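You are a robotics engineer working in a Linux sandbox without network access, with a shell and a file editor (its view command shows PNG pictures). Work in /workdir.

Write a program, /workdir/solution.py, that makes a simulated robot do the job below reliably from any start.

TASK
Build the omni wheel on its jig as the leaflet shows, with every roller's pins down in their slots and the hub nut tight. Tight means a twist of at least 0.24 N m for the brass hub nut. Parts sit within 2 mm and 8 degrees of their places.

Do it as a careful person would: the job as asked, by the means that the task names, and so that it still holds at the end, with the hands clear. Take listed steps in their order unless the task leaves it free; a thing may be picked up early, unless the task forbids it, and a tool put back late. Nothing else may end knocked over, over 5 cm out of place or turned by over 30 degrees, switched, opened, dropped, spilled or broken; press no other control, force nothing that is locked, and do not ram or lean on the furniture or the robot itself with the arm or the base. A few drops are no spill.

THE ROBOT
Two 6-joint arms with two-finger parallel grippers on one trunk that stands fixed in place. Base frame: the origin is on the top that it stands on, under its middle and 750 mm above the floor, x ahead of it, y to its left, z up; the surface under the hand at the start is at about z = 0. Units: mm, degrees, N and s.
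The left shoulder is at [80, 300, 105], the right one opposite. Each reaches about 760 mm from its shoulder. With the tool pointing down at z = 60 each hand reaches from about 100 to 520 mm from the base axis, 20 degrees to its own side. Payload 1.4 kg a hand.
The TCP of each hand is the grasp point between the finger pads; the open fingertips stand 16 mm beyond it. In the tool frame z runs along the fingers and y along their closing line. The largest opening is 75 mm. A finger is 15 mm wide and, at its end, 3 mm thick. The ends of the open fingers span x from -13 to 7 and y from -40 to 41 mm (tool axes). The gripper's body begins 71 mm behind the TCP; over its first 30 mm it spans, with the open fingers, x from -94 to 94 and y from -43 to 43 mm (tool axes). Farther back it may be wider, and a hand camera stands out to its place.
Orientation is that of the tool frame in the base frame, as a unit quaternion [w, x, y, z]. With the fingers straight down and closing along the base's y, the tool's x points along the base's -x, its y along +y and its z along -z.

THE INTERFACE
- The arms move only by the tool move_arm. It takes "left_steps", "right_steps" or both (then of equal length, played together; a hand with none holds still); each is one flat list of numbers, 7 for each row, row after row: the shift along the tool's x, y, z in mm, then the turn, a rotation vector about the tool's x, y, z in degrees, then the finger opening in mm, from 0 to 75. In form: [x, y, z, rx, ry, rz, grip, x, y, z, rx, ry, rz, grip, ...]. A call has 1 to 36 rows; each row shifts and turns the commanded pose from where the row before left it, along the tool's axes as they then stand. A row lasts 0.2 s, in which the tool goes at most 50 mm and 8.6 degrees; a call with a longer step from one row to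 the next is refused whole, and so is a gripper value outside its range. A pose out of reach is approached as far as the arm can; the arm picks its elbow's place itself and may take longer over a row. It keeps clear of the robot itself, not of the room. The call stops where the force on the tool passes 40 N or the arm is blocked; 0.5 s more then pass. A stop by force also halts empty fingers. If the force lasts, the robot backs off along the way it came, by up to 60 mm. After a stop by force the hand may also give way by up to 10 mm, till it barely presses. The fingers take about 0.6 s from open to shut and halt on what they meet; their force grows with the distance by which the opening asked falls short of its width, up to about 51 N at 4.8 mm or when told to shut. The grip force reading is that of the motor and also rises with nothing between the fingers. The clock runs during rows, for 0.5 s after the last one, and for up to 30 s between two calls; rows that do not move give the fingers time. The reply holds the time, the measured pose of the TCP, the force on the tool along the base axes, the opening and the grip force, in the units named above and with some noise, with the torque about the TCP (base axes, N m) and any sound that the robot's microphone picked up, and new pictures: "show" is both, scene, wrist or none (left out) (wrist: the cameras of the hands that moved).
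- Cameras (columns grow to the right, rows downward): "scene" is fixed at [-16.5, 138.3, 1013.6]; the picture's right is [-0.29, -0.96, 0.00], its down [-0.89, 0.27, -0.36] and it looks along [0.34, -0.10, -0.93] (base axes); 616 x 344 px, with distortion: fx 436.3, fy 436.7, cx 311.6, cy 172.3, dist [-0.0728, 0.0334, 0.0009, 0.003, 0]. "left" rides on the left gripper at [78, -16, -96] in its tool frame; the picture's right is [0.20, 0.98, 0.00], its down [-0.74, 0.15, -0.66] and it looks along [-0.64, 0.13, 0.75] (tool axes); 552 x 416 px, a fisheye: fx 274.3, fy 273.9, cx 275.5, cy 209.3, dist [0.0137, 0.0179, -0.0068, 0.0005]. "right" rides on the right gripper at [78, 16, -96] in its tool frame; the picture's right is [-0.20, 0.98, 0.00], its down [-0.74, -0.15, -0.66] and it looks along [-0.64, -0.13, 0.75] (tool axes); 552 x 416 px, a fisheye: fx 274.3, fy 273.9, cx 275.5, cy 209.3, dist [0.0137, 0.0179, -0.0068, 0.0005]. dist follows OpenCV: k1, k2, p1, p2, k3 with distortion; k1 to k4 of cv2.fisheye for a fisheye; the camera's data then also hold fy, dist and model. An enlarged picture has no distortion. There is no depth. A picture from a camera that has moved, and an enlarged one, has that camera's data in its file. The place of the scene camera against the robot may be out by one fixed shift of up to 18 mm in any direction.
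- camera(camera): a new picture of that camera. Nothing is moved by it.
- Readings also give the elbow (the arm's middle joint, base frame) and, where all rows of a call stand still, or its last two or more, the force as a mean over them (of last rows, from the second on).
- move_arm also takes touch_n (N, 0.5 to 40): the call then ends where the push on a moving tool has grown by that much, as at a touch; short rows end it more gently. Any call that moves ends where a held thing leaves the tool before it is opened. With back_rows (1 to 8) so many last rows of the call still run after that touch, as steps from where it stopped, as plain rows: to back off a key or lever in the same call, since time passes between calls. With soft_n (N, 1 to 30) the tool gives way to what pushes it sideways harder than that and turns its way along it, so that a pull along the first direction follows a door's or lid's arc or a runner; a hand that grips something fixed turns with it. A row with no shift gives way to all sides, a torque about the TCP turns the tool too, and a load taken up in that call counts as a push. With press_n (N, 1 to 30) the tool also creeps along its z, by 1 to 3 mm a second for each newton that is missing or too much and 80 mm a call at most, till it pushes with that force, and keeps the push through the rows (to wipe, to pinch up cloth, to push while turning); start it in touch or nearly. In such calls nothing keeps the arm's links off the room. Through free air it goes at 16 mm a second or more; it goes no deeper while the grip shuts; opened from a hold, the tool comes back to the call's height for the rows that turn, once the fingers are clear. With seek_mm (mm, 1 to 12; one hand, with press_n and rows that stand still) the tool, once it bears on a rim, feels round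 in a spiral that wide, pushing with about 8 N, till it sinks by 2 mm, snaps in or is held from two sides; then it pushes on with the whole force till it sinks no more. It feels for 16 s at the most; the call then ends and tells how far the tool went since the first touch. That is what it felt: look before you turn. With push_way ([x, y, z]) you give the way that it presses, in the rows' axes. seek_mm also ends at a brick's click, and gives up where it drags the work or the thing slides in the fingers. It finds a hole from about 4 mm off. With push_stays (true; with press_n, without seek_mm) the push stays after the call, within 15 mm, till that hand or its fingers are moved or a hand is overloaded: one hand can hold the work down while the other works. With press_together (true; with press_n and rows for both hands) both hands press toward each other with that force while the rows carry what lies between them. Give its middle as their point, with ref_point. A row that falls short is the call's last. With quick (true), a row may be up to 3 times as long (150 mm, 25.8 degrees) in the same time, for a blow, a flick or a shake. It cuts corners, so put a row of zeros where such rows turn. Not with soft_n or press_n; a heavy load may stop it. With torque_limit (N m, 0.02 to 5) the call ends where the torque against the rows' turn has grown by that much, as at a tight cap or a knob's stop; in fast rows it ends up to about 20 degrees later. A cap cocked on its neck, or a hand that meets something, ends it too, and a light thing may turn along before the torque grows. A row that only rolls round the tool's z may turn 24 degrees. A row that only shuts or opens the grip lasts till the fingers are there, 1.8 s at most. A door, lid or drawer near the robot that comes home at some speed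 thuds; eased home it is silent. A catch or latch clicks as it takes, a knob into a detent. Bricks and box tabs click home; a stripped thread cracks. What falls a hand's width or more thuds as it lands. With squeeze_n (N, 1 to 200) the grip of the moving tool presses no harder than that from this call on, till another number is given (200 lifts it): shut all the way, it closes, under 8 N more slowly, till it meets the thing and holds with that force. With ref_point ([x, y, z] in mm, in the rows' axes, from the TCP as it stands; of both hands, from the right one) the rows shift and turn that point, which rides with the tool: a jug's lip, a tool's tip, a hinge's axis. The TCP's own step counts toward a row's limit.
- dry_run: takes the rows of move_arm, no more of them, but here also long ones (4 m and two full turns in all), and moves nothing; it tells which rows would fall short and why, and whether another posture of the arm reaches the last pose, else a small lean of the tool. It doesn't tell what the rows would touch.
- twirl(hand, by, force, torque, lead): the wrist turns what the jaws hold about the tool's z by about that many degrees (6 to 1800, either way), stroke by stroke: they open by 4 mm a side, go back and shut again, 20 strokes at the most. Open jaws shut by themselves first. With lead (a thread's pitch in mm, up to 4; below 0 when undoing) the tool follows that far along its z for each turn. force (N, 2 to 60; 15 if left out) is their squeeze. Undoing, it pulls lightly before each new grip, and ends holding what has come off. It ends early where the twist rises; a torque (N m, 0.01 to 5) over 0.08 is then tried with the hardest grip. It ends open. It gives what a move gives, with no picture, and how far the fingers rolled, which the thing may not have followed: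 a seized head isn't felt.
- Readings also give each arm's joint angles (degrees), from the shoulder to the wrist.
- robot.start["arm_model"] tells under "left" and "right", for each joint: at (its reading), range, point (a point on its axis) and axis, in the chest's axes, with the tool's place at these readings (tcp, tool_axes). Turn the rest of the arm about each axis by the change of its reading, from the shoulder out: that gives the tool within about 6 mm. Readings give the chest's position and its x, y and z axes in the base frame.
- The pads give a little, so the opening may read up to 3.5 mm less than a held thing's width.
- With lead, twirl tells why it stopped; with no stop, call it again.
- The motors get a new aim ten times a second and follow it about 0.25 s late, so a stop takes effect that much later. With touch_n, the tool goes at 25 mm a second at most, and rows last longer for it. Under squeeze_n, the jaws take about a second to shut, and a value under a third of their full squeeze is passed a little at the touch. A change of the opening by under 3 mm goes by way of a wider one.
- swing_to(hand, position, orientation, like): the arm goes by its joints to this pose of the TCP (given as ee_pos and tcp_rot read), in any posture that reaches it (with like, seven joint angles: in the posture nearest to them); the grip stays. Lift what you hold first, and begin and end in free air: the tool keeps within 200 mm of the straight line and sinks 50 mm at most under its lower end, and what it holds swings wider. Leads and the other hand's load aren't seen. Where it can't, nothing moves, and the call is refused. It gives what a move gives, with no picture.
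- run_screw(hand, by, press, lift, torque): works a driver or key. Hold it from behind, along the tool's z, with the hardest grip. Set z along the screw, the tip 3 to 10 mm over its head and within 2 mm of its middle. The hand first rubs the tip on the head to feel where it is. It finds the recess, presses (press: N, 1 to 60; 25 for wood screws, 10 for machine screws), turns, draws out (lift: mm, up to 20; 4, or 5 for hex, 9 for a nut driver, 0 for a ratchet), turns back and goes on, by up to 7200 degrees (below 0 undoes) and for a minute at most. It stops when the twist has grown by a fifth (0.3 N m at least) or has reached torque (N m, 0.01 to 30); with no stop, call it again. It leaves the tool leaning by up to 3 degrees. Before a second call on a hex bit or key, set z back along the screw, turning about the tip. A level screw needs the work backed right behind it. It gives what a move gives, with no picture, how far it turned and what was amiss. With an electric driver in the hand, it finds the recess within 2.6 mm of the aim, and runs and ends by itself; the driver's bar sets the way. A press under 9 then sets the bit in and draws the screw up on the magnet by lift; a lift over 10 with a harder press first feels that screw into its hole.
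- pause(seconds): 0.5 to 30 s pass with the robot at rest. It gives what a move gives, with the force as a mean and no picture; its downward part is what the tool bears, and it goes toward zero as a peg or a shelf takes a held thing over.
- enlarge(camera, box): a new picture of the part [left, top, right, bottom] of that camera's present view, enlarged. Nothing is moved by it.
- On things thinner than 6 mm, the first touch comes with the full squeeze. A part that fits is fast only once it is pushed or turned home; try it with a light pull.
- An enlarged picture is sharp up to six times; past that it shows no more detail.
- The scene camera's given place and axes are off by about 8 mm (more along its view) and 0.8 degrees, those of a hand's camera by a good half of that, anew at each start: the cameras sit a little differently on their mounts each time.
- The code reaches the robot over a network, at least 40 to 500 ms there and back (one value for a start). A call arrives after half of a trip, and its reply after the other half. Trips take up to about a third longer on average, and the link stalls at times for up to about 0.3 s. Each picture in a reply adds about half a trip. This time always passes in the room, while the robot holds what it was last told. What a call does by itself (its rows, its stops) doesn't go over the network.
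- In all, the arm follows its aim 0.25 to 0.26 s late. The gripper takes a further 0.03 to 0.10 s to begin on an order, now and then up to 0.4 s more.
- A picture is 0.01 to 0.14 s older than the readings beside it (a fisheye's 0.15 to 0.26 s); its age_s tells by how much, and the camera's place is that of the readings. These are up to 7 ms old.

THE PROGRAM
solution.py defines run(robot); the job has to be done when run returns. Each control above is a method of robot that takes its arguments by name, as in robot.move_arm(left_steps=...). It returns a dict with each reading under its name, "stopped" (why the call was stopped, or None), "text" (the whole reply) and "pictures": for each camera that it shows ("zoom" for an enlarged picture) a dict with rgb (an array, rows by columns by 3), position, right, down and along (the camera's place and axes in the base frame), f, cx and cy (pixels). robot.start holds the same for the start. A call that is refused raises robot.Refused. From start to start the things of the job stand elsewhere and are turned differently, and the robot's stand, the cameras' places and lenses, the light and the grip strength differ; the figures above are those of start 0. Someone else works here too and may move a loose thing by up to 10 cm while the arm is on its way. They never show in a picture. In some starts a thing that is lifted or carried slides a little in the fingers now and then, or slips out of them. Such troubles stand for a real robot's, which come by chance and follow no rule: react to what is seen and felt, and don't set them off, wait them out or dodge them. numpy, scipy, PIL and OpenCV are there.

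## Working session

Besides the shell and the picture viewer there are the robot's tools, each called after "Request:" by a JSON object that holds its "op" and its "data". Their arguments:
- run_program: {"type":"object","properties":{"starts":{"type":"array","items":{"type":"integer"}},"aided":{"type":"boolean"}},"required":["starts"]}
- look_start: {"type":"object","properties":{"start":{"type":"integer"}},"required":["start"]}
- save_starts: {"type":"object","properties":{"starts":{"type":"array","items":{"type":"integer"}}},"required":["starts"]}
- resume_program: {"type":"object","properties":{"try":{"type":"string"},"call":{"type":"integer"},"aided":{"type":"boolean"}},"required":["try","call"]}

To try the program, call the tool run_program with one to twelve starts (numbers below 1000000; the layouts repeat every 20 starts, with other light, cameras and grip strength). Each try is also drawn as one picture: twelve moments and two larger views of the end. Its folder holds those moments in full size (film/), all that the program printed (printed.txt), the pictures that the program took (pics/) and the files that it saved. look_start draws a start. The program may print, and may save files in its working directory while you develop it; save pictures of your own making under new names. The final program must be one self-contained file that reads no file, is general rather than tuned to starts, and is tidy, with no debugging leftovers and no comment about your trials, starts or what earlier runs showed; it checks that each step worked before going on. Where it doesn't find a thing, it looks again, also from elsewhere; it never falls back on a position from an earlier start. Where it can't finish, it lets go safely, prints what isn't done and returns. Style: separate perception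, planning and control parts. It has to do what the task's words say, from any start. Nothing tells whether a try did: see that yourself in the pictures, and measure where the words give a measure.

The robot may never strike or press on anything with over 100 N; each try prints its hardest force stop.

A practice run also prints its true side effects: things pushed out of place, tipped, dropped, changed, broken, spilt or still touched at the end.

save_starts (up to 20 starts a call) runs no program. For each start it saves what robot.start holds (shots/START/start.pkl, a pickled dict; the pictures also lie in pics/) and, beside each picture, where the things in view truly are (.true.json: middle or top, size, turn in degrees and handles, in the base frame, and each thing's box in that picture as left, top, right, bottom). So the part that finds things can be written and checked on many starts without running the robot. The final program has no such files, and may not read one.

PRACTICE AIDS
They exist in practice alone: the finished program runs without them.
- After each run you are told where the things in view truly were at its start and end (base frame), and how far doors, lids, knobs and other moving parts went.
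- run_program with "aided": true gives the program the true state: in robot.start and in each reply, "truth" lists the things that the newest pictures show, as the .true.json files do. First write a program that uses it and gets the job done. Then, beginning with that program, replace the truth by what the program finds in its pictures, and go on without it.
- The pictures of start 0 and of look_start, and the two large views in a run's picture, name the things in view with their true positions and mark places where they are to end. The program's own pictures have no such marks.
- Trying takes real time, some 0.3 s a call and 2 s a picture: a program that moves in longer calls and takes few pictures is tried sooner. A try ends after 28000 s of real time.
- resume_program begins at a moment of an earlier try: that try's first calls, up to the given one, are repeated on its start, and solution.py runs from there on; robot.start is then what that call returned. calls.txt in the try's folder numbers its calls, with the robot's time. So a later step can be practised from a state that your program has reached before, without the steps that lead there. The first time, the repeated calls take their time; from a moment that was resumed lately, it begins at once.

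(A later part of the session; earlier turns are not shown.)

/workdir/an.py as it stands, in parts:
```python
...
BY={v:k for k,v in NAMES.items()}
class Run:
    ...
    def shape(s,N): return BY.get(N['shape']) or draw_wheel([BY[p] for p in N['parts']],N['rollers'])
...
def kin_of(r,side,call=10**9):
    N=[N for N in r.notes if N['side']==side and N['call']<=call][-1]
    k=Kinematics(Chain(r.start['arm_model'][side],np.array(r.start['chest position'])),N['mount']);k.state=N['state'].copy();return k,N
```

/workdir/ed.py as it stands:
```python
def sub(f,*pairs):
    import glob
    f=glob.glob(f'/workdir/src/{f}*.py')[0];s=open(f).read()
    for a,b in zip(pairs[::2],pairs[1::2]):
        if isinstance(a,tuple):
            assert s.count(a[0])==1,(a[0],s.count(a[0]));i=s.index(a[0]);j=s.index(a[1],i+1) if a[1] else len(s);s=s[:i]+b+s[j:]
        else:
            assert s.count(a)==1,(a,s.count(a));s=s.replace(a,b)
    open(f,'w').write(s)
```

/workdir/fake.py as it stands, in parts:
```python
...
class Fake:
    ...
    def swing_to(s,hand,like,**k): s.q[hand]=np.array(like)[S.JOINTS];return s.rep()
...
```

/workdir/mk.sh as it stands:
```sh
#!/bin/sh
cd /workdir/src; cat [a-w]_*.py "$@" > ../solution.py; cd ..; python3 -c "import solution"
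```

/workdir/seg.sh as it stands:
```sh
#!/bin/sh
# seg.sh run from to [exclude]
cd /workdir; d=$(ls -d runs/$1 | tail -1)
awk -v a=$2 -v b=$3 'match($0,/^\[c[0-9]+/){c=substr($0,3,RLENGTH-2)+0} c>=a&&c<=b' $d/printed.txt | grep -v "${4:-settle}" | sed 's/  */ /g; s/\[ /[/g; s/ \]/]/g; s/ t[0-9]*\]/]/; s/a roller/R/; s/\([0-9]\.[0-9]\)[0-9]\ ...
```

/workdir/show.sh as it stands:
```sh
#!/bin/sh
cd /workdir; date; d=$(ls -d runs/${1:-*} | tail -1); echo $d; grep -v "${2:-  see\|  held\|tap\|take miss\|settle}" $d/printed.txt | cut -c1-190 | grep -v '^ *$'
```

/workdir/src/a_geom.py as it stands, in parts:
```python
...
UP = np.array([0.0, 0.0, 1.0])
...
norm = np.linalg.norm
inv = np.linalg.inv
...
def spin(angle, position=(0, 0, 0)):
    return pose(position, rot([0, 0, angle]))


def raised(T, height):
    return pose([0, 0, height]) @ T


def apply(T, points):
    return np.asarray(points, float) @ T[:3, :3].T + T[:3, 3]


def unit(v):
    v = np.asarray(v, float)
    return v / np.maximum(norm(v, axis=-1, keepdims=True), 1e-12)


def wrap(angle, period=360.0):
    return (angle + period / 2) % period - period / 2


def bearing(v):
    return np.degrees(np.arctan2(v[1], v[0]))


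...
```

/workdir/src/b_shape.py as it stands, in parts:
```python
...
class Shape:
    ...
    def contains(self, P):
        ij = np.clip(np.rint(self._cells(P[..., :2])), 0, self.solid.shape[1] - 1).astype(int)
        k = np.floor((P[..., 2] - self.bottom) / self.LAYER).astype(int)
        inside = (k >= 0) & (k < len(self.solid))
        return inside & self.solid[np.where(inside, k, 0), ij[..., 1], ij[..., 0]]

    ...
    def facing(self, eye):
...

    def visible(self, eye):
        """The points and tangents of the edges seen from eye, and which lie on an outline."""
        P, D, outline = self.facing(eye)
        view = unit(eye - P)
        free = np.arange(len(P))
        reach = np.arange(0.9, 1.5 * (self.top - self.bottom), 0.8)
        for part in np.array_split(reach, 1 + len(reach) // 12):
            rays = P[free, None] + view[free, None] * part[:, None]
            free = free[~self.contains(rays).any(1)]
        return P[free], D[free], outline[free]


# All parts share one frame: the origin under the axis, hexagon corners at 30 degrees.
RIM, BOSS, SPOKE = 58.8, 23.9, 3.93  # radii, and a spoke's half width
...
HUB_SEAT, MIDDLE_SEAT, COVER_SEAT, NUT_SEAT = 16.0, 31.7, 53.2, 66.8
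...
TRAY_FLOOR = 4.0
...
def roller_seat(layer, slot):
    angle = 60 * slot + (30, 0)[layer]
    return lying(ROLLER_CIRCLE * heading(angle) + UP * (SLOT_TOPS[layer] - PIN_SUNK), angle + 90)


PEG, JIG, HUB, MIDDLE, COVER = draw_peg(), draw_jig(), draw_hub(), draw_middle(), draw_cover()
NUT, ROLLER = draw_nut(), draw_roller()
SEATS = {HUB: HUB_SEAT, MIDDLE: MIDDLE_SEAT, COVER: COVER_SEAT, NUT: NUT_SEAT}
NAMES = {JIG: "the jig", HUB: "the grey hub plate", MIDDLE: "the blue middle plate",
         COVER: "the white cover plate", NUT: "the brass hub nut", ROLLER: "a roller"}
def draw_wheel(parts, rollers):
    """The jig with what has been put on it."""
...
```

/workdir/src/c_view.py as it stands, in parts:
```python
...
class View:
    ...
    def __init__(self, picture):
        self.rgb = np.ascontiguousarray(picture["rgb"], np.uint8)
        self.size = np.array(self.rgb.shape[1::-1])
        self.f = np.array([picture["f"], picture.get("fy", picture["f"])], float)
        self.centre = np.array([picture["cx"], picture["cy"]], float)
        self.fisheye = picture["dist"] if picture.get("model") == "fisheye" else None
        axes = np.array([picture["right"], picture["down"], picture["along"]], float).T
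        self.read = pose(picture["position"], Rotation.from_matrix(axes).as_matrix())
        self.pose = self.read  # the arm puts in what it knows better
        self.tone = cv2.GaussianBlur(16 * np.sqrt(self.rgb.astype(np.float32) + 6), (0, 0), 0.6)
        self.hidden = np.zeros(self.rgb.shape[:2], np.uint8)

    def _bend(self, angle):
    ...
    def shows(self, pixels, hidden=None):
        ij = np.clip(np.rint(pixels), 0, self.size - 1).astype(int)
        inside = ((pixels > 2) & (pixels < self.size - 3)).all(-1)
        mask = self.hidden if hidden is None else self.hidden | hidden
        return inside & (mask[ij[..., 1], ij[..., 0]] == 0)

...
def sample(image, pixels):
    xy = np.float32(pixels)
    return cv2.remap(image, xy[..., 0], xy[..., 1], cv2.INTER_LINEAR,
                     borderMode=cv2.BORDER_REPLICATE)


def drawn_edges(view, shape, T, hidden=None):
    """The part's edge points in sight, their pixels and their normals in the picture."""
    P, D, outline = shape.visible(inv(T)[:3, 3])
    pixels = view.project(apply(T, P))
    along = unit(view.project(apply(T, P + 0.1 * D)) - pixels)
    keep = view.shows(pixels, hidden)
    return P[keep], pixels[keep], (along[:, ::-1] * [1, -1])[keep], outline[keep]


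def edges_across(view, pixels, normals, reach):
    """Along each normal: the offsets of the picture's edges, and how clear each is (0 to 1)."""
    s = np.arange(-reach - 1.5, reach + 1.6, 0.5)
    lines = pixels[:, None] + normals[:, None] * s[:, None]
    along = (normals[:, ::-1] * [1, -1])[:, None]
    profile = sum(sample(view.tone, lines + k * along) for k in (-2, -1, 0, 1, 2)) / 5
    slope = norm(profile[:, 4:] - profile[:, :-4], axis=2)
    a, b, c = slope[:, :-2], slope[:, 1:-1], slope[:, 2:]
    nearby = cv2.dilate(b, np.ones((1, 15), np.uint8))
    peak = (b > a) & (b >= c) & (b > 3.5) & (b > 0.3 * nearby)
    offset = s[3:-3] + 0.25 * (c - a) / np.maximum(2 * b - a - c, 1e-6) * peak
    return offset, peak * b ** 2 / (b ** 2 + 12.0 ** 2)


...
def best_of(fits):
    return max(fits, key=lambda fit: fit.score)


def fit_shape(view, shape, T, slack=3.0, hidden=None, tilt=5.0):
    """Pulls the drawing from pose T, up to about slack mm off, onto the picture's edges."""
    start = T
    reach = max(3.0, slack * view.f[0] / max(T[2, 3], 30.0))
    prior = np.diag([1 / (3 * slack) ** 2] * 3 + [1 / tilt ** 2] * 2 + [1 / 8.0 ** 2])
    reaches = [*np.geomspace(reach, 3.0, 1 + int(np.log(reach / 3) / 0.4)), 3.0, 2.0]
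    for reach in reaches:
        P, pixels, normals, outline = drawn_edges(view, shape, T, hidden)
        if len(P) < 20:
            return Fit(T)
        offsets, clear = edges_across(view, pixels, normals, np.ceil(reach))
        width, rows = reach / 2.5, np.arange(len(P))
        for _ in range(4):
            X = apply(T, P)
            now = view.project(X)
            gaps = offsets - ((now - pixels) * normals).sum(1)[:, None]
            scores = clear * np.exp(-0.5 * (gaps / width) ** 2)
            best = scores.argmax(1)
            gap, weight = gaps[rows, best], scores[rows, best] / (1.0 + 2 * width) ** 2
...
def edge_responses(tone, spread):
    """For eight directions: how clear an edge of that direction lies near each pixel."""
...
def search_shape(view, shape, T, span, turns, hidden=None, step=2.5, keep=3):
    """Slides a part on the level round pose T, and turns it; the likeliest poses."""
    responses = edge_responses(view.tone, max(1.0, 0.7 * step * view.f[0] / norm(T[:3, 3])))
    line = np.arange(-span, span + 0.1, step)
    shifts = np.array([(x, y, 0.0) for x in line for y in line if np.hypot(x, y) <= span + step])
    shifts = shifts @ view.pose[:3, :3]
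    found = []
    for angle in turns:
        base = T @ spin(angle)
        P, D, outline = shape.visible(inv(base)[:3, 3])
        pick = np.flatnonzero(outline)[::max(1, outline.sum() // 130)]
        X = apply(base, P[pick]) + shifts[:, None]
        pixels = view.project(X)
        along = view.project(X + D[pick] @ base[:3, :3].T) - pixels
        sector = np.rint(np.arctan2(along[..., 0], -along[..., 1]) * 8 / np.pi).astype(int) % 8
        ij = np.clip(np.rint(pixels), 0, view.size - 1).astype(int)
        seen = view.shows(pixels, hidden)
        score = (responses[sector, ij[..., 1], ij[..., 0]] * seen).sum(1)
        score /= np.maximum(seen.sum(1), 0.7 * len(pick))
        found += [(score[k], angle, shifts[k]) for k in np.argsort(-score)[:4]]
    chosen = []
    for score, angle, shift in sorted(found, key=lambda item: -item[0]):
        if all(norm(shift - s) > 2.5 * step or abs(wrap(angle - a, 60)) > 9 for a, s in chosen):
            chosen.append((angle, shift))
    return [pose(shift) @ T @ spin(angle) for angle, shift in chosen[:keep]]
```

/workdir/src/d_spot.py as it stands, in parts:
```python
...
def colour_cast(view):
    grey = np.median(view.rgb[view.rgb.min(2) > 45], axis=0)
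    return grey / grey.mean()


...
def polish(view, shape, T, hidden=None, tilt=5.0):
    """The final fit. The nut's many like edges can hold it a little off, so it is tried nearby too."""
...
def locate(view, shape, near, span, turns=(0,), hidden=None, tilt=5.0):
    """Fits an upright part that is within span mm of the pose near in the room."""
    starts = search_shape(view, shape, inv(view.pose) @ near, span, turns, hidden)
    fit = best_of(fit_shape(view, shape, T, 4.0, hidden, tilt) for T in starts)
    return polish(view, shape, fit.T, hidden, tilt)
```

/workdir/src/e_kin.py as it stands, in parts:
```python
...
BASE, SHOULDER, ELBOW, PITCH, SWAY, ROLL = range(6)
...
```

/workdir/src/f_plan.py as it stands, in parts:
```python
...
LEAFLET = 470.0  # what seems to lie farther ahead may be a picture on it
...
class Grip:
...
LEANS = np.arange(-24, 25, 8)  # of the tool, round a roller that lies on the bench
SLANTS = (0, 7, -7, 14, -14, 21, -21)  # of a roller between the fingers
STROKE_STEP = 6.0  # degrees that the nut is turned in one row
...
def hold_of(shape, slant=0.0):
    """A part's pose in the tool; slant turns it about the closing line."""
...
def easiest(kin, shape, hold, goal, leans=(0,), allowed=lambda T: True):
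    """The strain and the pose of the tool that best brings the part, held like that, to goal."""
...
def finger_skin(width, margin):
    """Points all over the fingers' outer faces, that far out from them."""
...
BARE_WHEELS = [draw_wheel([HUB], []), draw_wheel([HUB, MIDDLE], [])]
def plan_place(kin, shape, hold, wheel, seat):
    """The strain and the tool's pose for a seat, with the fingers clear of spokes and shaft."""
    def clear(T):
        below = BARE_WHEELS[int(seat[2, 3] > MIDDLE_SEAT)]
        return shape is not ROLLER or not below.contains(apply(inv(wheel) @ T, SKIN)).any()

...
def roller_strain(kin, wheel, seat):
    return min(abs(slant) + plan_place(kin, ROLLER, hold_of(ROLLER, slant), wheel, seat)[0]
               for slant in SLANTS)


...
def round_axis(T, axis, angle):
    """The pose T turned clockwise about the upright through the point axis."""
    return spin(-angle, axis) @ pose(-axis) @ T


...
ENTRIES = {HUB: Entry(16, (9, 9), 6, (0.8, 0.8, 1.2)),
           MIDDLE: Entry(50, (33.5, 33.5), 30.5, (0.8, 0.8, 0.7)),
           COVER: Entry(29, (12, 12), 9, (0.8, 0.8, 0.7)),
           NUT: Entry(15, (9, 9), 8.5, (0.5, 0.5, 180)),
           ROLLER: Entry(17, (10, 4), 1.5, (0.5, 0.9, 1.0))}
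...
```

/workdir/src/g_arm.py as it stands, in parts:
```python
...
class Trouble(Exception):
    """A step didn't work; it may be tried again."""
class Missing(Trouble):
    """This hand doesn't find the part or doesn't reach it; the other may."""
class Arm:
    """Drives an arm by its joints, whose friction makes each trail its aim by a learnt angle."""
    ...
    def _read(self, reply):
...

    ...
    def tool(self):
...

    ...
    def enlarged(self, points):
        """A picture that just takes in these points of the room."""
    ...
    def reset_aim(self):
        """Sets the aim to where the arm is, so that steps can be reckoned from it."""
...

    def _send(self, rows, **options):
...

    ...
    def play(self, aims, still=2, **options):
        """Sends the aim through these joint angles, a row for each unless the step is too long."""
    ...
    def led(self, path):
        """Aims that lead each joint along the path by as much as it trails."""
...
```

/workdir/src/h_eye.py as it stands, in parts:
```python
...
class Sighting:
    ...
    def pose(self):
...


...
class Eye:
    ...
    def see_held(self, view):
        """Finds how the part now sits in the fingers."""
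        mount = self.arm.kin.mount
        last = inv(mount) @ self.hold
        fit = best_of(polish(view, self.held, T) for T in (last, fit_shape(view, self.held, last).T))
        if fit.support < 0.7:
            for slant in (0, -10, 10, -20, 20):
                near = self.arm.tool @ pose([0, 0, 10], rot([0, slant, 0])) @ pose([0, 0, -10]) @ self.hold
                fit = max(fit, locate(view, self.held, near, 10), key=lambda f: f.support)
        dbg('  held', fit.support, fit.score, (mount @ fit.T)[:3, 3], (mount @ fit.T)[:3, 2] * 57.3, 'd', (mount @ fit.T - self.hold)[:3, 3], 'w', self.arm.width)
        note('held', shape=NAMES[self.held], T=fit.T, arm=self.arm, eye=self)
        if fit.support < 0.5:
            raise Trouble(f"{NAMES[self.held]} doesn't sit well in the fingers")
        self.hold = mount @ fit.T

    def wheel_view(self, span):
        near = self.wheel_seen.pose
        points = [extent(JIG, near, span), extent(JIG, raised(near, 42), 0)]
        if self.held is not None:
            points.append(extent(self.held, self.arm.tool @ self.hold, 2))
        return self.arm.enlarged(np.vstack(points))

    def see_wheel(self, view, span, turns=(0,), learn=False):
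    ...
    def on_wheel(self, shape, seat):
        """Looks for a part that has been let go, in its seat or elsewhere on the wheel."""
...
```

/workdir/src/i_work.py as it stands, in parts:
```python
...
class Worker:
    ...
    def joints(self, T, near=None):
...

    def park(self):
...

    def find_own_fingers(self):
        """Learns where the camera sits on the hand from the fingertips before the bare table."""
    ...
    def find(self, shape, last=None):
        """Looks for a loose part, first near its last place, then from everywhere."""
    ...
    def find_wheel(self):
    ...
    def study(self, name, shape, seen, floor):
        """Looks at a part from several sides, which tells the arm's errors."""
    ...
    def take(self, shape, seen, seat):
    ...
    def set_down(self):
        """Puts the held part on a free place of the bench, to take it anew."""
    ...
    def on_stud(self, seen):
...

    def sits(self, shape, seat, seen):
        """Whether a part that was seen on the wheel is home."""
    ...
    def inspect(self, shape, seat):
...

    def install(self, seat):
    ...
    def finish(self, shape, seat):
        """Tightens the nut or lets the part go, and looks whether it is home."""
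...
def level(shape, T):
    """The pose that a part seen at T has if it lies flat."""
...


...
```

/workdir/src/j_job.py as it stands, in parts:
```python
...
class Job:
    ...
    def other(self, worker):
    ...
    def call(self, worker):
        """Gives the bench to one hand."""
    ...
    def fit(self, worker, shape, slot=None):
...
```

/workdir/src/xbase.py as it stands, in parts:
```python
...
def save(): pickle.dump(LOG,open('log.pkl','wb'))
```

```bash
cd /workdir && cat > src/x9.py <<'EOF'
def run(robot):
    arm = Arm(robot, "right")
    def swing(aim):
        T = arm.chain.tool(aim); arm.aim = aim.copy()
        arm._read(robot.swing_to(hand="right", position=T[:3, 3].tolist(), like=np.insert(aim, 2, 0).tolist(), orientation=np.roll(Rotation.from_matrix(T[:3, :3]).as_quat(), 1).tolist()))
    for q in (np.array([0., 46, 40, 78, 90, 20]), np.array([0., 49, 32, 78, 90, 20]), np.array([0., 22, 80, 78, 90, 20])):
        arm.play([q])
        for mode in ("rows", "sync+rows", "rows+swing.3", "rows+swing.12", "swings"):
            swing(q); out = []; t0 = arm.reply['t']
            for k in range(7):
                a = q + np.random.uniform(-.3, .3, 6)
                if mode == "sync+rows": swing(arm.aim)
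                if mode in ("rows", "sync+rows"): arm.play([a - arm.RUN_UP * k for k in arm.EASE])
                elif mode == "swings": swing(a - arm.RUN_UP); swing(a)
                else:
                    arm.play([a - arm.RUN_UP * k for k in arm.EASE[:6 if mode.endswith('3') else 8]], still=0); swing(a)
                out.append(np.r_[a - arm.q, (arm.chain.tool(a) - arm.chain.tool(arm.q))[:3, 3]])
            print(q[2], mode, round((arm.reply['t'] - t0) / 7, 1), np.mean(out, 0), np.std(out, 0))
EOF
./mk.sh x9.py z_dev.py
```

```text
(no output)
```

Request:
{"op": "run_program", "data": {"starts": [12], "aided": true}}

```text
start 12: the program ran to its end; ended at 327 s after 210 calls; force stops 0; side effects: none; picture: runs/027_start12/film.png
truly, at the start (base frame, mm): steel wheel jig middle [335.0, 58.0, 13.0], turned 76.0 degrees; grey hub plate middle [229.0, 324.0, 34.0], turned -107.0 degrees; blue middle plate middle [317.0, 435.0, 15.0], turned -93.0 degrees; white cover plate middle [365.0, 286.0, 11.0], turned -117.0 degrees; red roller middle [264.0, -104.0, 14.0], turned 178.0 degrees; red roller middle [261.0, -186.0, 14.0], turned 178.0 degrees; red roller middle [258.0, -268.0, 14.0], turned 178.0 degrees; red roller middle [326.0, -106.0, 14.0], turned 178.0 degrees; red roller middle [323.0, -188.0, 14.0], turned 178.0 degrees; red roller middle [320.0, -270.0, 14.0], turned 178.0 degrees; red roller middle [388.0, -108.0, 14.0], turned 178.0 degrees; red roller middle [385.0, -190.0, 14.0], turned 178.0 degrees; red roller middle [382.0, -272.0, 14.0], turned 178.0 degrees; red roller middle [450.0, -110.0, 14.0], turned 178.0 degrees; red roller middle [447.0, -192.0, 14.0], turned 178.0 degrees; red roller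 middle [444.0, -274.0, 14.0], turned 178.0 degrees
truly, at the end (base frame, mm): steel wheel jig middle [335.0, 58.0, 13.0], turned 76.0 degrees; grey hub plate middle [229.0, 324.0, 34.0], turned -107.0 degrees; blue middle plate middle [317.0, 435.0, 15.0], turned -93.0 degrees; white cover plate middle [365.0, 286.0, 11.0], turned -117.0 degrees; red roller middle [264.0, -104.0, 14.0], turned 178.0 degrees; red roller middle [261.0, -186.0, 14.0], turned 178.0 degrees; red roller middle [258.0, -268.0, 14.0], turned 178.0 degrees; red roller middle [326.0, -106.0, 14.0], turned 178.0 degrees; red roller middle [323.0, -188.0, 14.0], turned 178.0 degrees; red roller middle [320.0, -270.0, 14.0], turned 178.0 degrees; red roller middle [388.0, -108.0, 14.0], turned 178.0 degrees; red roller middle [385.0, -190.0, 14.0], turned 178.0 degrees; red roller middle [382.0, -272.0, 14.0], turned 178.0 degrees; red roller middle [450.0, -110.0, 14.0], turned 178.0 degrees; red roller middle [447.0, -192.0, 14.0], turned 178.0 degrees; red roller middle [444.0, -274.0, 14.0], turned 178.0 degrees
```

```bash
cd /workdir && ./show.sh
```

```text
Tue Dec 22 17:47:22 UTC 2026
runs/027_start12
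40.0 rows 3.2 [  0.49   1.69  -0.41  -0.29   0.82   0.83   3.2    2.27 -11.55] [0.02 0.13 0.24 0.09 0.04 0.07 0.79 0.14 1.38]
40.0 sync+rows 3.9 [  0.45   1.47  -0.16  -0.46   0.81   0.81   3.17   1.94 -10.8 ] [0.05 0.16 0.28 0.14 0.1  0.08 0.73 0.38 2.27]
40.0 rows+swing.3 2.8 [  0.36   1.45   0.36  -0.93   1.     1.05   3.77   0.85 -12.93] [0.08 0.41 0.55 0.31 0.09 0.12 0.55 0.43 1.46]
40.0 rows+swing.12 3.2 [  0.42   1.61   0.04  -0.61   0.82   0.91   3.33   1.71 -12.84] [0.07 0.17 0.34 0.22 0.11 0.13 0.18 0.39 1.66]
40.0 swings 1.7 [  0.43   1.6    0.39  -1.11   1.02   1.12   4.51   1.4  -14.1 ] [0.04 0.35 0.57 0.33 0.1  0.07 0.52 0.22 0.73]
32.0 rows 3.2 [ 0.42  1.02 -0.14 -0.39  0.76  0.88  2.79  2.1  -7.57] [0.05 0.43 0.62 0.46 0.06 0.11 0.73 0.33 3.05]
32.0 sync+rows 4.0 [ 0.42  1.19 -0.44 -0.38  0.83  0.87  3.62  1.81 -7.52] [0.07 0.41 0.75 0.4  0.12 0.04 0.62 0.32 5.77]
32.0 rows+swing.3 2.8 [ 0.35  1.42 -0.34 -0.6   0.94  0.93  4.48  0.96 -9.83] [0.06 0.33 0.52 0.32 0.07 0.1  0.26 0.26 3.53]
32.0 rows+swing.12 3.2 [ 0.39  1.31 -0.33 -0.54  0.78  0.84  4.07  1.76 -8.96] [0.04 0.26 0.47 0.41 0.07 0.09 0.76 0.26 2.54]
32.0 swings 1.7 [  0.44   1.5    0.48  -1.27   1.01   1.1    5.44   1.68 -13.86] [0.05 0.55 0.6  0.4  0.11 0.07 0.38 0.23 2.39]
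80.0 rows 3.0 [ 0.4   1.02  0.74 -0.69  0.72  0.93  0.42  0.9  -8.93] [0.08 0.11 0.1  0.14 0.13 0.1  0.38 0.17 0.42]
80.0 sync+rows 3.8 [ 0.42  1.09  0.67 -0.7   0.79  0.97  0.74  0.81 -9.02] [0.05 0.07 0.13 0.11 0.13 0.07 0.23 0.19 0.61]
80.0 rows+swing.3 2.6 [ 0.38  1.07  0.61 -0.88  0.98  1.08  1.75  0.11 -8.93] [0.06 0.1  0.12 0.07 0.08 0.05 0.33 0.2  0.33]
80.0 rows+swing.12 3.0 [ 0.46  1.17  0.69 -0.77  0.9   1.    0.93  0.75 -9.66] [0.04 0.25 0.25 0.16 0.07 0.06 0.45 0.19 0.46]
80.0 swings 1.7 [ 0.5   0.77  0.83 -1.12  1.15  1.2   1.76  0.4  -8.32] [0.06 0.1  0.14 0.06 0.06 0.05 0.33 0.27 0.22]
```

```bash
cd /workdir && X="settle\|see wheel"; ./seg.sh '026*t3' 88 94 "$X"; ./seg.sh '026*t3' 226 233 "$X"; ./seg.sh '026*t3' 420 428 "$X";  ./seg.sh '026*t3' 732 740 "$X"; echo; ./seg.sh '026*t14' 98 132 "$X"; echo; grep -B12 'isn.t home' runs/026_start15/printed.txt | grep 'PLACED\|LOWERED' | cut -c1-110; grep -n -B4 'gripped.*-1.79\|gripped.* 12.2' runs/026_start15/printed.txt | grep -v settle | cut -c1-130 | tail -5
```

```text
[c89 p37] see R 0.9 187.1 [438.0 -247.4 14.9] d [-0.1 0.2 0.8] tilt 0.2 yaw 89.43
[c92 p37] gripped 18.5 21.6 [-0.8 0. 9.9]
[c94 p37] AGAIN R can't be fitted as it is held
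[c94 p37] TROUBLE
trying again: R can't be fitted as it is held
[c229 p73] see R 0.9 186.2 [377.3 -163.9 16.4] d [-1.2 -1.8 2.4] tilt 0.4 yaw 89.0
[c231 p74] see R 0.9 200.3 [376.8 -163.3 15.8] d [-0.4 0.6 -0.6] tilt 0.2 yaw 89.18
[c233 p75] see R 0.2 39.6 [377.4 -163.6 8.0] d [0.6 -0.3 -7.7] tilt 0.9 yaw 89.94
[c233 p75] TROUBLE
trying again: R isn't where it was
[c422 p145] held 0.9 86.1 [0.1 0.0 11.8] [-56.7 0.2 7.6] d [0.0 0.0 -0.0] w 18.4
[c422 p145] line up [0.4 0.0 -0.0] 15.0 elbow 36.81
[c424 p146] held 0.8 50.4 [4.2 1.1 4.0] [-53.7 -1.8 19.8] d [4.1 1.1 -7.8] w 18.4
[c424 p146] LOWERED R 7.2 [13.2 -0.3 -0. -7.2 0.3 5.8] [-2.0, -6.3, 2.0]
[c428 p147] held 0.7 51.7 [4.7 1.2 3.4] [-53.6 -1.8 20.1] d [0.4 0.0 -0.5] w 18.4
[c428 p147] LOWERED R 7.7 [13.5 -0.5 -0. -7.7 -0.0 6.2] [-2.1, -6.4, 2.3]
[c732 p249] held 0.9 92.3 [-0.8 0.0 11.9] [-56.8 0.2 7.4] d [0.8 0.1 -0.9] w 18.2
[c732 p249] line up [0.7 -0.1 0.1] 21.7 elbow 34.98
[c734 p250] held 0.9 89.9 [-0.7 0.0 11.8] [-56.8 0.2 7.4] d [0.0 -0.0 -0.0] w 18.2
[c734 p250] line up [-0.1 0.5 0.0] 17.7 elbow 37.22
[c736 p251] held 0.8 48.9 [2.5 1.0 5.1] [-54.0 -1.9 18.8] d [3.3 0.9 -6.7] w 18.2
[c736 p251] LOWERED R 6.0 [12.3 -0.3 -0. -6.0 0.7 4.8] [-1.9, -4.2, 1.7]
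[c740 p252] held 0.8 53.5 [4.0 1.2 3.1] [-53.5 -1.9 20.4] d [1.4 0.2 -2.0] w 18.2
[c740 p252] LOWERED R 8.0 [13.8 -1.5 -0. -8. 0.4 6.5] [1.0, 1.1, 4.8]

[c100 p37] see R 1.0 196.9 [323.5 -128.4 14.6] d [0.0 -0.5 0.6] tilt 0.2 yaw 92.72
[c102 p38] see R 0.9 207.3 [322.7 -128.8 14.2] d [-0.8 -0.3 -0.3] tilt 0.3 yaw 92.54
[c104 p39] see R 0.9 182.4 [321.9 -128.3 14.7] d [-0.7 0.4 0.4] tilt 0.0 yaw 92.71
[c113 p39] gripped 18.3 20.4 [-2.1 0. 14.4]
[c118 p40] held 0.9 114.3 [-2.7 -0.0 16.4] [57.3 -0.1 0.1] d [-0.6 -0.0 2.0] w 18.3
[c120 p41] held 1.0 116.1 [-2.9 -0.0 16.7] [57.3 -0.1 0.2] d [-0.1 0.0 0.2] w 18.3
[c120 p41] line up [-0.9 1.0 0.2] 15.7 elbow 59.88
[c126 p42] held 1.0 115.6 [-2.9 -0.0 16.7] [57.3 -0.0 0.2] d [0.0 -0.0 -0.0] w 18.3
[c126 p42] line up [-0.2 0.7 -0.0] 16.1 elbow 60.39
[c128 p43] held 0.8 96.9 [-2.9 -0.0 16.6] [57.3 0.1 0.5] d [-0.0 -0.0 -0.0] w 18.3
[c128 p43] LOWERED R 2.6 [-0.3 -0.8 0. -2.6 0.2 0.1] [-0.4, -0.3, 2.3]
[c132 p44] held 0.7 52.6 [12.3 -5.0 -2.1] [56.4 -5.9 -7.5] d [15.2 -4.9 -18.7] w 18.3
[c132 p44] LOWERED R 16.8 [-6.6 7.8 0. -16.8 9.7 15.2] [-2.0, 2.3, 3.6]

[c165 p52 t425] LOWERED a roller -7.45 [14.03 -5.02  0.    7.45 -0.56 -7.98] [-0.3, -0.2, 5.9]
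[c169 p53 t431] PLACED a roller [-1.52  0.86 -1.75] 4.82
[c386 p124 t994] LOWERED a roller 0.49 [-17.03   6.05   0.    -0.49  -0.01  -2.95] [-0.9, 1.2, 4.1]
[c390 p125 t1000] PLACED a roller [-2.99  1.36 -0.27] 4.56
[c451 p150 t1152] LOWERED a roller 0.84 [ 0.84  0.52 -0.   -0.84 -0.6   1.34] [-0.5, -5.1, 2.1]
[c455 p151 t1158] PLACED a roller [-4.92 -1.77  2.27] 4.08
247:[c259 p86 t667] gripped 18.4 22.8 [ 0.6   0.   12.24]
--
420-[c436 p145 t1118]   see a roller 0.78 117.97 [ 437.2  -122.58   26.25] d [-0.82 -5.18 10.9 ] tilt 2.61 yaw 92.83
422-[c438 p146 t1122]   see a roller 0.88 135.76 [ 437.47 -121.91   21.91] d [ 0.28  0.67 -4.34] tilt 6.53 yaw 92.54
424:[c441 p146 t1130] gripped 16.7 22.5 [-1.76  0.   12.25]
```

```bash
cd /workdir && python3 an.py '026*t15' 144 145 146; python3 -c "
from PIL import Image
im=Image.open('v/a.png');im.resize((im.width*3//4,im.height*3//4)).save('v/a.png')"
```

```text
(no output)
```

View /workdir/v/a.png

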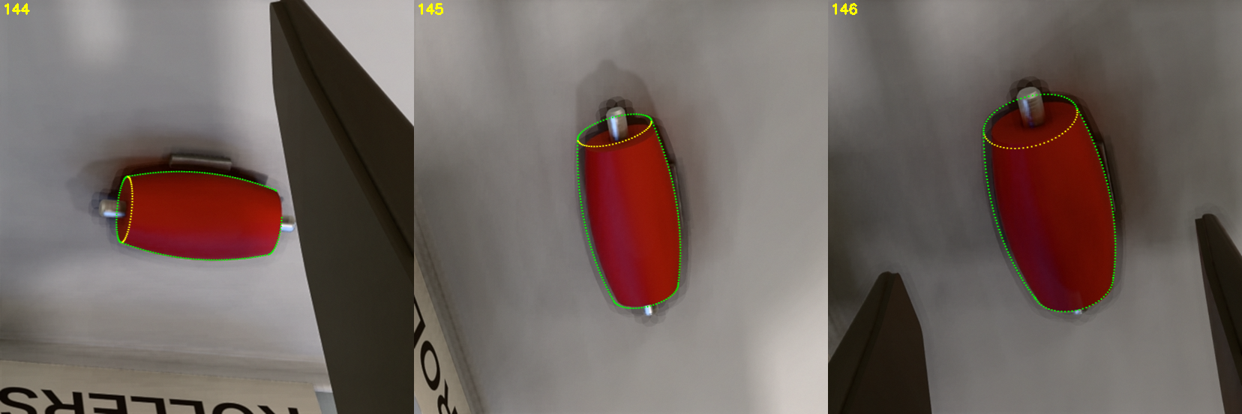

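```bash
cd /workdir && cat > e1.py <<'EOF'
from ed import sub
sub('b_', ('    def visible(self, eye):', '# All parts share'), '''    def unhidden(self, P, eye):
        """The indices of the points that this part doesn't hide from eye."""
        view = unit(eye - P)
        free = np.arange(len(P))
        reach = np.arange(0.9, 1.5 * (self.top - self.bottom), 0.8)
        for part in np.array_split(reach, 1 + len(reach) // 12):
            rays = P[free, None] + view[free, None] * part[:, None]
            free = free[~self.contains(rays).any(1)]
        return free

    def visible(self, eye):
        """The points and tangents of the edges seen from eye, and which lie on an outline."""
        P, D, outline = self.facing(eye)
        free = self.unhidden(P, eye)
        return P[free], D[free], outline[free]


''')
sub('c_', '''        self.hidden = np.zeros(self.rgb.shape[:2], np.uint8)
''', '''        red, green, _ = np.moveaxis(self.tone, -1, 0)
        self.redness = np.dstack([1.3 * np.maximum(red - 1.1 * green, 0), 0.15 * green])
        self.hidden = np.zeros(self.rgb.shape[:2], np.uint8)
        self.wheel = None  # its drawing and pose, where it may hide a part of a roller

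    def tone_for(self, shape):
        """A roller's edges are told from those of its shadow by their colour."""
        return self.redness if shape is ROLLER else self.tone
''',
'''    keep = view.shows(pixels, hidden)
''', '''    keep = np.flatnonzero(view.shows(pixels, hidden))
    if shape is ROLLER and view.wheel:
        wheel, into_wheel = view.wheel[0], inv(view.wheel[1])
        keep = keep[wheel.unhidden(apply(into_wheel @ T, P[keep]), into_wheel[:3, 3])]
''',
'def edges_across(view, pixels', 'def edges_across(tone, pixels', 'sample(view.tone, lines', 'sample(tone, lines',
'edges_across(view, pixels, normals, np.ceil', 'edges_across(view.tone_for(shape), pixels, normals, np.ceil',
'responses = edge_responses(view.tone, max(1.0, 0.7 * step * view.f[0] / norm(T[:3, 3])))', 'spread = max(1.0, 0.7 * step * view.f[0] / norm(T[:3, 3]))\n    responses = edge_responses(view.tone_for(shape), spread)')
sub('h_e', 'fit = max(fit, locate(view, self.held, near, 10), key=lambda f: f.support)', 'fit = best_of([fit, locate(view, self.held, near, 10)])',
'''        return self.arm.enlarged(np.vstack(points))
''', '''        view = self.arm.enlarged(np.vstack(points))
        view.wheel = self.wheel.shape, inv(view.pose) @ near
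        return view
''')
EOF
python3 e1.py; cat > t.py <<'EOF'
from an import *
from multiprocessing import Pool
def job(s):
    r=Run(f'026*t{s}');prev=None;hold=None;o=[];H=[];PL=[]
    for j,N in enumerate(r.notes):
        if N.get('shape')!='a roller': continue
        v=r.view(N)
        if N['kind']=='see':
            onw=norm((N['near']-N['wheel'])[:2,3])<60
            if onw: v.wheel=draw_wheel([BY[p] for p in N['parts']],N['rollers']),inv(v.pose)@N['wheel']
            f=locate(v,ROLLER,level(ROLLER,N['near']),5 if onw else 7)
            if onw:
                W=[M for M in r.notes[j:j+3] if M['n']==N['n'] and M['shape']=='wheel']
                if W: P=inv(W[0]['T'])@f.T;PL.append(f"{f.support:.2f}/{f.score:.0f} r{norm(P[:2,3]):.1f} a{wrap(bearing(P[:3,3]),30)*.87:.1f} z{P[2,3]:.1f} t{P[2,2]*57:.0f}")
            else: corr=(v.pose@f.T-v.pose@N['T'])[2,3];sup=f.support
            hold=None
        else:
            first=hold is None
            if first: hold=N['hold']
            v.wheel=draw_wheel([BY[p] for p in N['parts']],N['rollers']),inv(v.pose)@N['wheel']
            last=inv(N['mount'])@hold
            f=best_of(polish(v,ROLLER,T) for T in (last,fit_shape(v,ROLLER,last).T));h=N['mount']@f.T
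            if first: o.append(f"{sup:.2f}:{h[2,3]-hold[2,3]+corr:.1f}")
            else: H.append([f.support,f.score,*abs(h-hold)[:3,3],57*abs(h-hold)[2,2],N['n']])
            hold=h
    H=np.array(H)
    return f"{s} {' '.join(o)}\n{np.percentile(H[:,:6],[0,50,90,100],axis=0)} {H[H[:,4]>1.5,6]}\n{' | '.join(PL)}"
for x in Pool(2).map(job,(3,12,14,15)): print(x)
EOF
time python3 t.py
```

```text
3 0.97:0.8 0.96:2.2 0.97:1.9 0.97:2.8 0.96:2.2 0.96:3.7 0.97:1.2 0.97:1.7 1.00:2.4 0.96:0.9 0.97:1.1 0.97:1.5 0.96:1.4
[[  0.81  52.86   0.01   0.     0.02   0.06]
 [  0.94  81.03   0.23   0.05   0.31   0.34]
 [  0.98  94.33   0.83   0.15   1.14   1.42]
 [  1.   104.89   2.25   0.37   2.51   2.31]] [252. 253.]
0.98/110 r50.0 a-0.1 z27.8 t2 | 0.90/119 r50.3 a-0.2 z27.6 t-1 | 0.99/135 r50.0 a-0.5 z27.1 t-3 | 0.94/136 r50.2 a1.1 z26.2 t3 | 0.97/110 r50.2 a1.0 z26.8 t2 | 0.98/119 r50.7 a1.0 z26.8 t2 | 0.89/124 r49.7 a0.2 z48.6 t-1
12 0.98:2.9 0.98:2.4 0.98:1.7 0.98:2.3 0.98:3.6 0.97:2.9 0.98:2.9 0.97:4.0 0.97:2.7 0.97:3.4 0.97:3.6 0.97:3.1 0.98:2.2 0.97:1.3 0.96:2.9 0.97:2.8 0.97:2.6 0.98:2.4 0.97:1.7
[[  0.72  46.25   0.01   0.     0.02   0.  ]
 [  0.94  83.53   0.28   0.07   0.35   0.36]
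 [  0.98  96.73   0.69   0.26   0.98   2.03]
 [  1.   102.39   1.78   0.39   2.42   4.06]] [ 88. 103. 254.]
0.97/114 r50.5 a0.9 z26.6 t3 | 0.89/127 r49.9 a-1.3 z25.9 t-4 | 0.97/105 r49.8 a-0.7 z26.0 t-8 | 1.00/121 r50.2 a-0.3 z27.8 t-3 | 0.84/133 r50.5 a0.4 z28.5 t-3 | 0.86/122 r50.3 a1.4 z25.9 t4 | 0.92/99 r50.1 a-0.0 z27.5 t2 | 0.90/121 r51.8 a1.4 z24.6 t5 | 0.81/73 r54.4 a10.1 z37.1 t0 | 0.81/116 r50.5 a-0.3 z48.6 t1 | 0.87/120 r50.2 a-0.3 z48.4 t-2 | 0.87/111 r49.9 a-0.5 z47.7 t-5 | 0.94/114 r50.2 a0.5 z49.3 t-1 | 0.92/147 r50.0 a0.1 z48.6 t2 | 0.83/120 r50.5 a1.4 z47.3 t6
14 0.97:-1.3 0.97:2.0 0.97:2.7 0.98:1.7 0.96:2.1 0.97:0.5 0.96:0.3
[[  0.42  37.71   0.01   0.01   0.05   0.01]
 [  0.98  76.84   0.2    0.11   0.34   0.49]
 [  1.   116.67   1.25   0.36   2.55   2.03]
 [  1.   128.14   5.82   1.67   5.71   3.56]] [31. 33. 72. 74.]
0.96/96 r49.7 a-1.6 z27.3 t-2 | 1.00/124 r50.4 a0.3 z28.1 t-1 | 0.89/118 r50.1 a-1.0 z27.6 t-0 | 0.96/97 r49.3 a-0.6 z26.7 t-3 | 1.00/106 r50.2 a-0.3 z27.3 t-3 | 0.90/125 r50.3 a2.4 z26.5 t1
15 0.97:1.0 0.97:0.1 0.97:0.6 0.97:0.5 0.97:0.6 0.95:1.0 0.97:0.3 0.97:1.9 0.96:0.3 0.94:0.8 0.96:-4.5 0.93:0.9
[[  0.85  55.38   0.01   0.     0.     0.01]
 [  0.96  89.46   0.2    0.11   0.43   0.49]
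 [  1.   100.6    0.69   0.32   1.13   2.03]
 [  1.   109.42   3.06   0.65   4.95   7.18]] [148.]
0.94/153 r50.1 a-0.6 z26.8 t-3 | 1.00/121 r49.9 a-0.8 z27.4 t-3 | 0.98/117 r50.0 a-0.0 z27.4 t-3 | 0.91/149 r50.2 a0.5 z27.6 t-1 | 0.98/120 r49.6 a-0.4 z27.8 t-3 | 0.96/112 r50.4 a0.3 z26.9 t3 | 0.97/121 r50.0 a0.7 z27.3 t1 | 0.96/98 r49.5 a1.2 z50.6 t2 | 0.78/110 r49.8 a1.8 z50.8 t-0 | 0.92/83 r50.0 a1.0 z50.5 t1 | 0.76/124 r49.4 a0.3 z51.3 t-0 | 0.83/66 r50.2 a1.8 z49.5 t-5 | 0.93/95 r50.8 a1.9 z51.6 t-0 | 0.96/144 r51.3 a0.4 z51.8 t-0 | 0.88/92 r49.5 a-0.7 z49.8 t1
real	1m20.226s
user	2m11.971s
sys	0m6.634s
```

```bash
cd /workdir && cat > e1.py <<'EOF'
from ed import sub
sub('c_', ('        red, green, _ = np', '        self.hidden = np.zeros'), '''        red, green, _ = np.moveaxis(cv2.GaussianBlur(np.float32(self.rgb), (0, 0), 0.6), -1, 0)
        self.redness = 1.4 * (red - green)[..., None] * np.float32([0.6, 0.8])
''')
EOF
python3 e1.py; sed -i 's/^    return f"{s}.*/    A=np.array([[float(w[1:]) for w in p.split()[1:]] for p in PL]);A[:,2]=wrap(A[:,2]-28.5,21.5);A=A[abs(A[:,1])<8];D=np.array([float(x[5:]) for x in o]);return f"{s} tray {np.percentile(D,[0,25,50,75,100])} seated {A.mean(0)} {A.std(0)} min {min(PL)[:4]}\\n   held {np.percentile(H[:,:6],90,axis=0)} {H[:,:2].min(0)} {H[H[:,4]>1.5,6]}"/' t.py; python3 t.py
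```

```text
3 tray [0.3 1.2 1.3 1.3 3.1] seated [50.1  -0.07 -0.31  0.14] [0.23 0.46 0.3  0.64] min 0.83
   held [  1.   101.14   0.56   0.12   0.82   0.82] [ 0.83 67.63] [47.]
12 tray [0.7  1.15 1.6  2.   2.3 ] seated [50.19  0.11 -0.38 -0.29] [0.31 0.45 0.62 1.53] min 0.73
   held [  0.99 102.44   0.74   0.19   1.05   0.84] [ 0.8  64.05] []
14 tray [-3.1  0.5  1.2  1.8  2.4] seated [50.08  0.07 -0.43 -0.5 ] [0.24 0.72 0.25 0.5 ] min 0.94
   held [  1.   107.5    0.77   0.22   1.09   1.13] [ 0.71 56.8 ] []
15 tray [-2.9   0.47  0.7   0.83  2.2 ] seated [49.91  0.33  0.31  0.13] [0.53 0.61 1.07 2.31] min 0.70
   held [  1.   106.02   0.37   0.2    0.69   0.88] [ 0.88 56.72] [148.]
```

```bash
cd /workdir && cat > e1.py <<'EOF'
from ed import sub
sub('c_', '''        self.redness = 1.4 * (red - green)[..., None] * np.float32([0.6, 0.8])
''', '''        self.redness = np.dstack([red - green] * 2)
''')
sub('f_', '/ [10, 10, 26, 10, 10, 18]', '/ [10, 10, 34, 10, 10, 18]',
'''            + max(0, 45 - body[:, 2].min()) / 2)
''', '''            + max(0, 45 - body[:, 2].min()) / 2
            + max(0, 95 - norm((body - kin.chain.foot)[:, :2], axis=1).min()) / 1.5)
''',
'''near the joints' ends, the arm's full stretch or the leaflet''', '''near the joints' ends, the leaflet, the bench or the arm's foot''',
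'allowed=lambda T: True):', 'penalty=lambda T: 0):',
'''        if cost < best[0] and allowed(T):
''', '''        cost += penalty(T)
        if cost < best[0]:
''',
('SKIN = finger_skin', 'BARE_WHEELS'), '''SKINS = {0: finger_skin(20, 2.0), 6: finger_skin(20, 1.0), 25: finger_skin(19, 0.0)}  # by penalty
''',
('    def clear(T):', 'def roller_strain'), '''    gate, below = ENTRIES[shape].gates[0], BARE_WHEELS[int(seat[2, 3] > MIDDLE_SEAT)]
    wheel = raised(wheel, gate)

    def tightness(T):
        return next((cost for cost, skin in SKINS.items() if shape is not ROLLER
                     or not below.contains(apply(inv(wheel) @ T, skin)).any()), np.inf)

    if shape is not ROLLER and norm(hold[:2, 2]) > np.sin(np.radians(21)):
        return np.inf, None
    cost, tool = easiest(kin, shape, hold, wheel @ seat, np.arange(-21, 22, 3), tightness)
    return cost, None if tool is None else raised(tool, -gate)


''',
('def held_upright', 'def round_axis'), '',
('def plan_stroke', 'def overhead'), '''def can_turn(kin, q, least_elbow):
    return (q is not None and abs(q[ROLL]) < 108 and q[ELBOW] > least_elbow
            and q[PITCH] < kin.chain.high[PITCH] - 3)


def plan_stroke(kin, axis):
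    """Joints for a long clockwise turn of the fingers round the nut on an upright stud."""
    nut = spin(bearing(axis - kin.chain.foot) + 30, axis + (NUT_SEAT + 3.5) * UP)
    runs = []
    for slant in (0, 6, 12, 18):
        runs.append((slant, []))
        for angle in np.arange(-102, 103, STROKE_STEP):
            q = kin.joints(round_axis(nut @ inv(hold_of(NUT, slant)), axis, angle))
            if can_turn(kin, q, 38):
                runs[-1][1].append(q)
            else:
                runs.append((slant, []))
    return max(runs, key=lambda run: len(run[1]) - run[0] / 2)[1]


def plan_turn(kin, q, axis, step):
    """Joints that turn the tool from q clockwise round an upright, bearing down a little."""
    start, path = raised(kin.tool(q), -1.5), []
    for angle in np.arange(step, 205, step):
        q = kin.joints(round_axis(start, axis, angle), q)
        if not can_turn(kin, q, 30):
            break
        path.append(q)
    return path


def plan_grasp(kin, shape, where, wheel, seat):
    """The hold and the tool's pose for taking a part that lies at where; None if out of reach.
    A hold that doesn't suit the seat costs setting the part down and taking it anew."""
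    def leaning(T):
        return 20 * abs(T[2, 1])

    best = (np.inf, None)
    for slant in SLANTS if shape is ROLLER else (0, 6, *range(12, 46, 3)):
        hold = hold_of(shape, slant)
        if abs(slant) < best[0]:
            cost, T = easiest(kin, shape, hold, where, LEANS, leaning)
            cost += abs(slant) + min(plan_place(kin, shape, hold, wheel, seat)[0], 80)
            best = min(best, (cost, (hold, T)), key=lambda way: way[0])
    return best[1]


''')
sub('g_', ('    def reset_aim(self):', '    def _send('), '''    def reset_aim(self, aim):
        """Sets the aim outright, close to where the arm is, so that steps can be reckoned from it."""
        self.aim = np.clip(aim, self.chain.low + 0.5, self.chain.high - 0.5)
        T = self.chain.tool(self.aim)
        self._read(self.robot.swing_to(
            hand=self.side, position=T[:3, 3].tolist(), like=np.insert(self.aim, 2, 0).tolist(),
            orientation=np.roll(Rotation.from_matrix(T[:3, :3]).as_quat(), 1).tolist()))
        self.stretched = False

''',
'''colour_cast(self.wide)
        self.reset_aim()''', '''colour_cast(self.wide)
        self.stretched = False  # steps near the arm's full stretch fall a little short
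        self.reset_aim(self.q)''',
'''* 6)
        self.reset_aim()''', '''* 6)
        self.reset_aim(self.q)''',
'''            self.aim = aim
''', '''            self.aim = aim
            self.stretched |= aim[ELBOW] < 55
''',
'''        self.play(self.led(via) + [aim - self.RUN_UP * k for k in self.EASE])
''', '''        aims = self.led(via) + [aim - self.RUN_UP * k for k in self.EASE]
        if self.stretched or min(a[ELBOW] for a in aims) < 55:
            self.play(aims[:len(via) + 2], still=0)
            self.reset_aim(self.aim)
            aims = aims[len(via) + 3:]
        self.play(aims)
''')
sub('i_', '''raise Missing(f"the {self.arm.side} arm doesn't reach {np''', '''raise Trouble(f"the {self.arm.side} arm doesn't reach {np''',
'''        opening = 32 if on_wheel and shape is ROLLER else grip.opening
''', '''        opening = grip.opening
        if shape is ROLLER:  # the lower finger of a leaning hand has to clear the bench
            opening = 32 if on_wheel else opening - 32 * abs(tool[2, 1])
''',
('        place = self.vacated.get(HUB', '        if tool is None:'), '''        places = [T for kind, T in self.vacated.items()
                  if kind is shape and T[0, 3] < LEAFLET or kind.face and shape is NUT]
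        _, tool, place = min(((*easiest(self.kin, shape, eye.hold, T, LEANS), T) for T in places),
                             key=lambda way: way[0], default=(None,) * 3)
''',
'''            if tool is None or (shape is NUT and not held_upright(eye.hold)):''', '''            if tool is None:''',
'''        seen = self.eye.on_wheel(shape, seat) if shape is ROLLER else self.inspect(shape, seat)
        if not self.sits(shape, seat, seen):
''', '''        if shape is ROLLER and self.sits(shape, seat, self.eye.on_wheel(shape, seat)):
            return
        if not self.sits(shape, seat, self.inspect(shape, seat)):
''')
sub('h_n', 'plan_stroke(arm.kin, axis, NUT_SEAT + 6.5)', 'plan_stroke(arm.kin, axis)')
sub('j_', ('    def call(self, worker):', '    def fit('), '''    def call(self, worker):
        """Gives the bench to one hand, with nothing in the fingers."""
        if self.active and self.active.eye.held is not None:
            shape = self.active.eye.held
            self.last_places[shape] = self.active.set_down()
        if self.active is not worker:
            self.other(worker).park()
            self.active = worker
        if not worker.knows_fingers:
            worker.find_own_fingers()

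    def attempt(self, worker, shape, seat, after_trouble):
        self.call(worker)
        if shape is HUB and not worker.eye.practised:
            hub = worker.study(NAMES[HUB], HUB, worker.find(HUB), (0, TRAY_FLOOR))
            self.last_places[HUB] = hub.pose[:3, 3]
        if worker.eye.wheel_seen is None:
            worker.find_wheel()
        seen = None
        if after_trouble and shape in {**self.left.vacated, **self.right.vacated}:
            seen = worker.inspect(shape, seat)
            if worker.sits(shape, seat, seen):
                return
            if shape is NUT and seen and worker.on_stud(seen):
                worker.finish(shape, seat)
                return
        if seen is None:
            if after_trouble:
                worker.find_wheel()
            seen = worker.find(shape, self.last_places.get(shape))
            self.last_places[shape] = seen.pose[:3, 3]
        worker.take(shape, seen, seat)
        worker.install(seat)

''',
'''                if isinstance(trouble, Missing) and self.wheel.parts and worker.eye.held is None:
''', '''                if isinstance(trouble, Missing) and self.wheel.parts or slot and count % 3 == 2:
''')
EOF
python3 e1.py; cat > t.py <<'EOF'
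from an import *
import time
for s in (14,12,3):
  r=Run(f'026*t{s}');k,N=kin_of(r,'left');W=N['wheel'];kr,Nr=kin_of(r,'right')
  st=plan_stroke(k,W[:3,3]);print(s,len(st),st[0],np.min(st,0)[2],np.max(st,0)[3],k.tool(st[0])[:3,2], k.tool(st[0])[:3,3]-W[:3,3])
  for sh,p in ((HUB,(283,261,4)),(MIDDLE,(335,393,4)),(COVER,(425,265,4)),(NUT,(449,484,4)),(NUT,(620,400,0))):
    t=time.time();h,T=plan_grasp(k,sh,spin(20,p),W,pose([0,0,SEATS[sh]]));c,P=plan_place(k,sh,h,W,pose([0,0,SEATS[sh]]))
    if s==14 or sh is NUT: print(' ',NAMES[sh],round(57*np.arcsin(norm(h[:2,2]))),k.joints(T),round(c,1),P is not None and k.joints(raised(P,ENTRIES[sh].gates[0])),round(time.time()-t,1))
  print([(round(roller_strain(k,W,roller_seat(l,j))),round(min(999,roller_strain(kr,W,roller_seat(l,j))))) for l in (0,1) for j in range(6)])
EOF
python3 t.py
```

```text
14 25 [ 33.09  44.55  50.01  84.64 101.37  70.91] 50.0108646885857 84.9285957102919 [ 0.18  0.11 -0.98] [-2.88 -1.8  88.33]
  the grey hub plate 0 [ 10.26   3.28 120.9   59.92  91.09   6.41] 10.1 [ 39.26  42.77  59.84  80.51  90.32 -81.6 ] 0.1
  the blue middle plate 12 [-17.62   5.83 118.97  48.35  85.8  -20.95] 0.8 [ 34.39  42.06  52.71  78.55  84.34 -25.79] 0.2
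  the white cover plate 12 [  6.48  22.6   99.62  55.82  80.18 -56.77] 0.6 [ 34.39  41.63  55.62  76.07  84.34 -25.78] 0.2
  the brass hub nut 12 [-24.88  36.19  79.85  55.93  90.41   1.34] 0.6 [ 34.38  41.93  53.48  77.91  84.34 -25.79] 0.9
  the brass hub nut 27 [-10.66  58.31  43.87  55.01  86.49  -3.38] inf False 3.3
[(29, 57), (11, 25), (1, 10), (9, 2), (29, 31), (22, 47), (27, 52), (17, 53), (2, 21), (5, 5), (16, 15), (25, 40)]
12 35 [35.17 18.32 91.34 67.71 88.11 95.67] 75.05168731415053 72.45042316353604 [-0.  0. -1.] [-0.76 -1.29 88.3 ]
  the brass hub nut 0 [-24.65  50.64  54.93  71.43  89.14  -3.75] 0.1 [41.68 29.72 73.83 73.7  88.16  3.61] 0.4
  the brass hub nut 30 [-10.99  54.06  52.01  41.37  83.52  -8.83] inf False 5.8
[(0, 5), (1, 11), (1, 0), (0, 2), (2, 1), (1, 10), (1, 13), (1, 13), (2, 8), (0, 1), (1, 1), (2, 7)]
3 35 [ 35.29 -15.55 125.44  65.69  89.72  90.24] 116.68016932101165 65.69078170435876 [-0.  0. -1.] [-0.88 -1.22 88.32]
  the brass hub nut 0 [-24.47  50.72  54.6   69.95  90.74  -3.48] 0.0 [ 47.91  -3.79 114.83  65.49  89.93   1.78] 0.5
  the brass hub nut 30 [-10.82  54.15  51.82  39.88  85.19  -8.74] inf False 5.5
[(11, 13), (1, 15), (0, 1), (1, 2), (2, 7), (1, 18), (0, 9), (1, 22), (8, 14), (1, 2), (2, 3), (1, 15)]
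```

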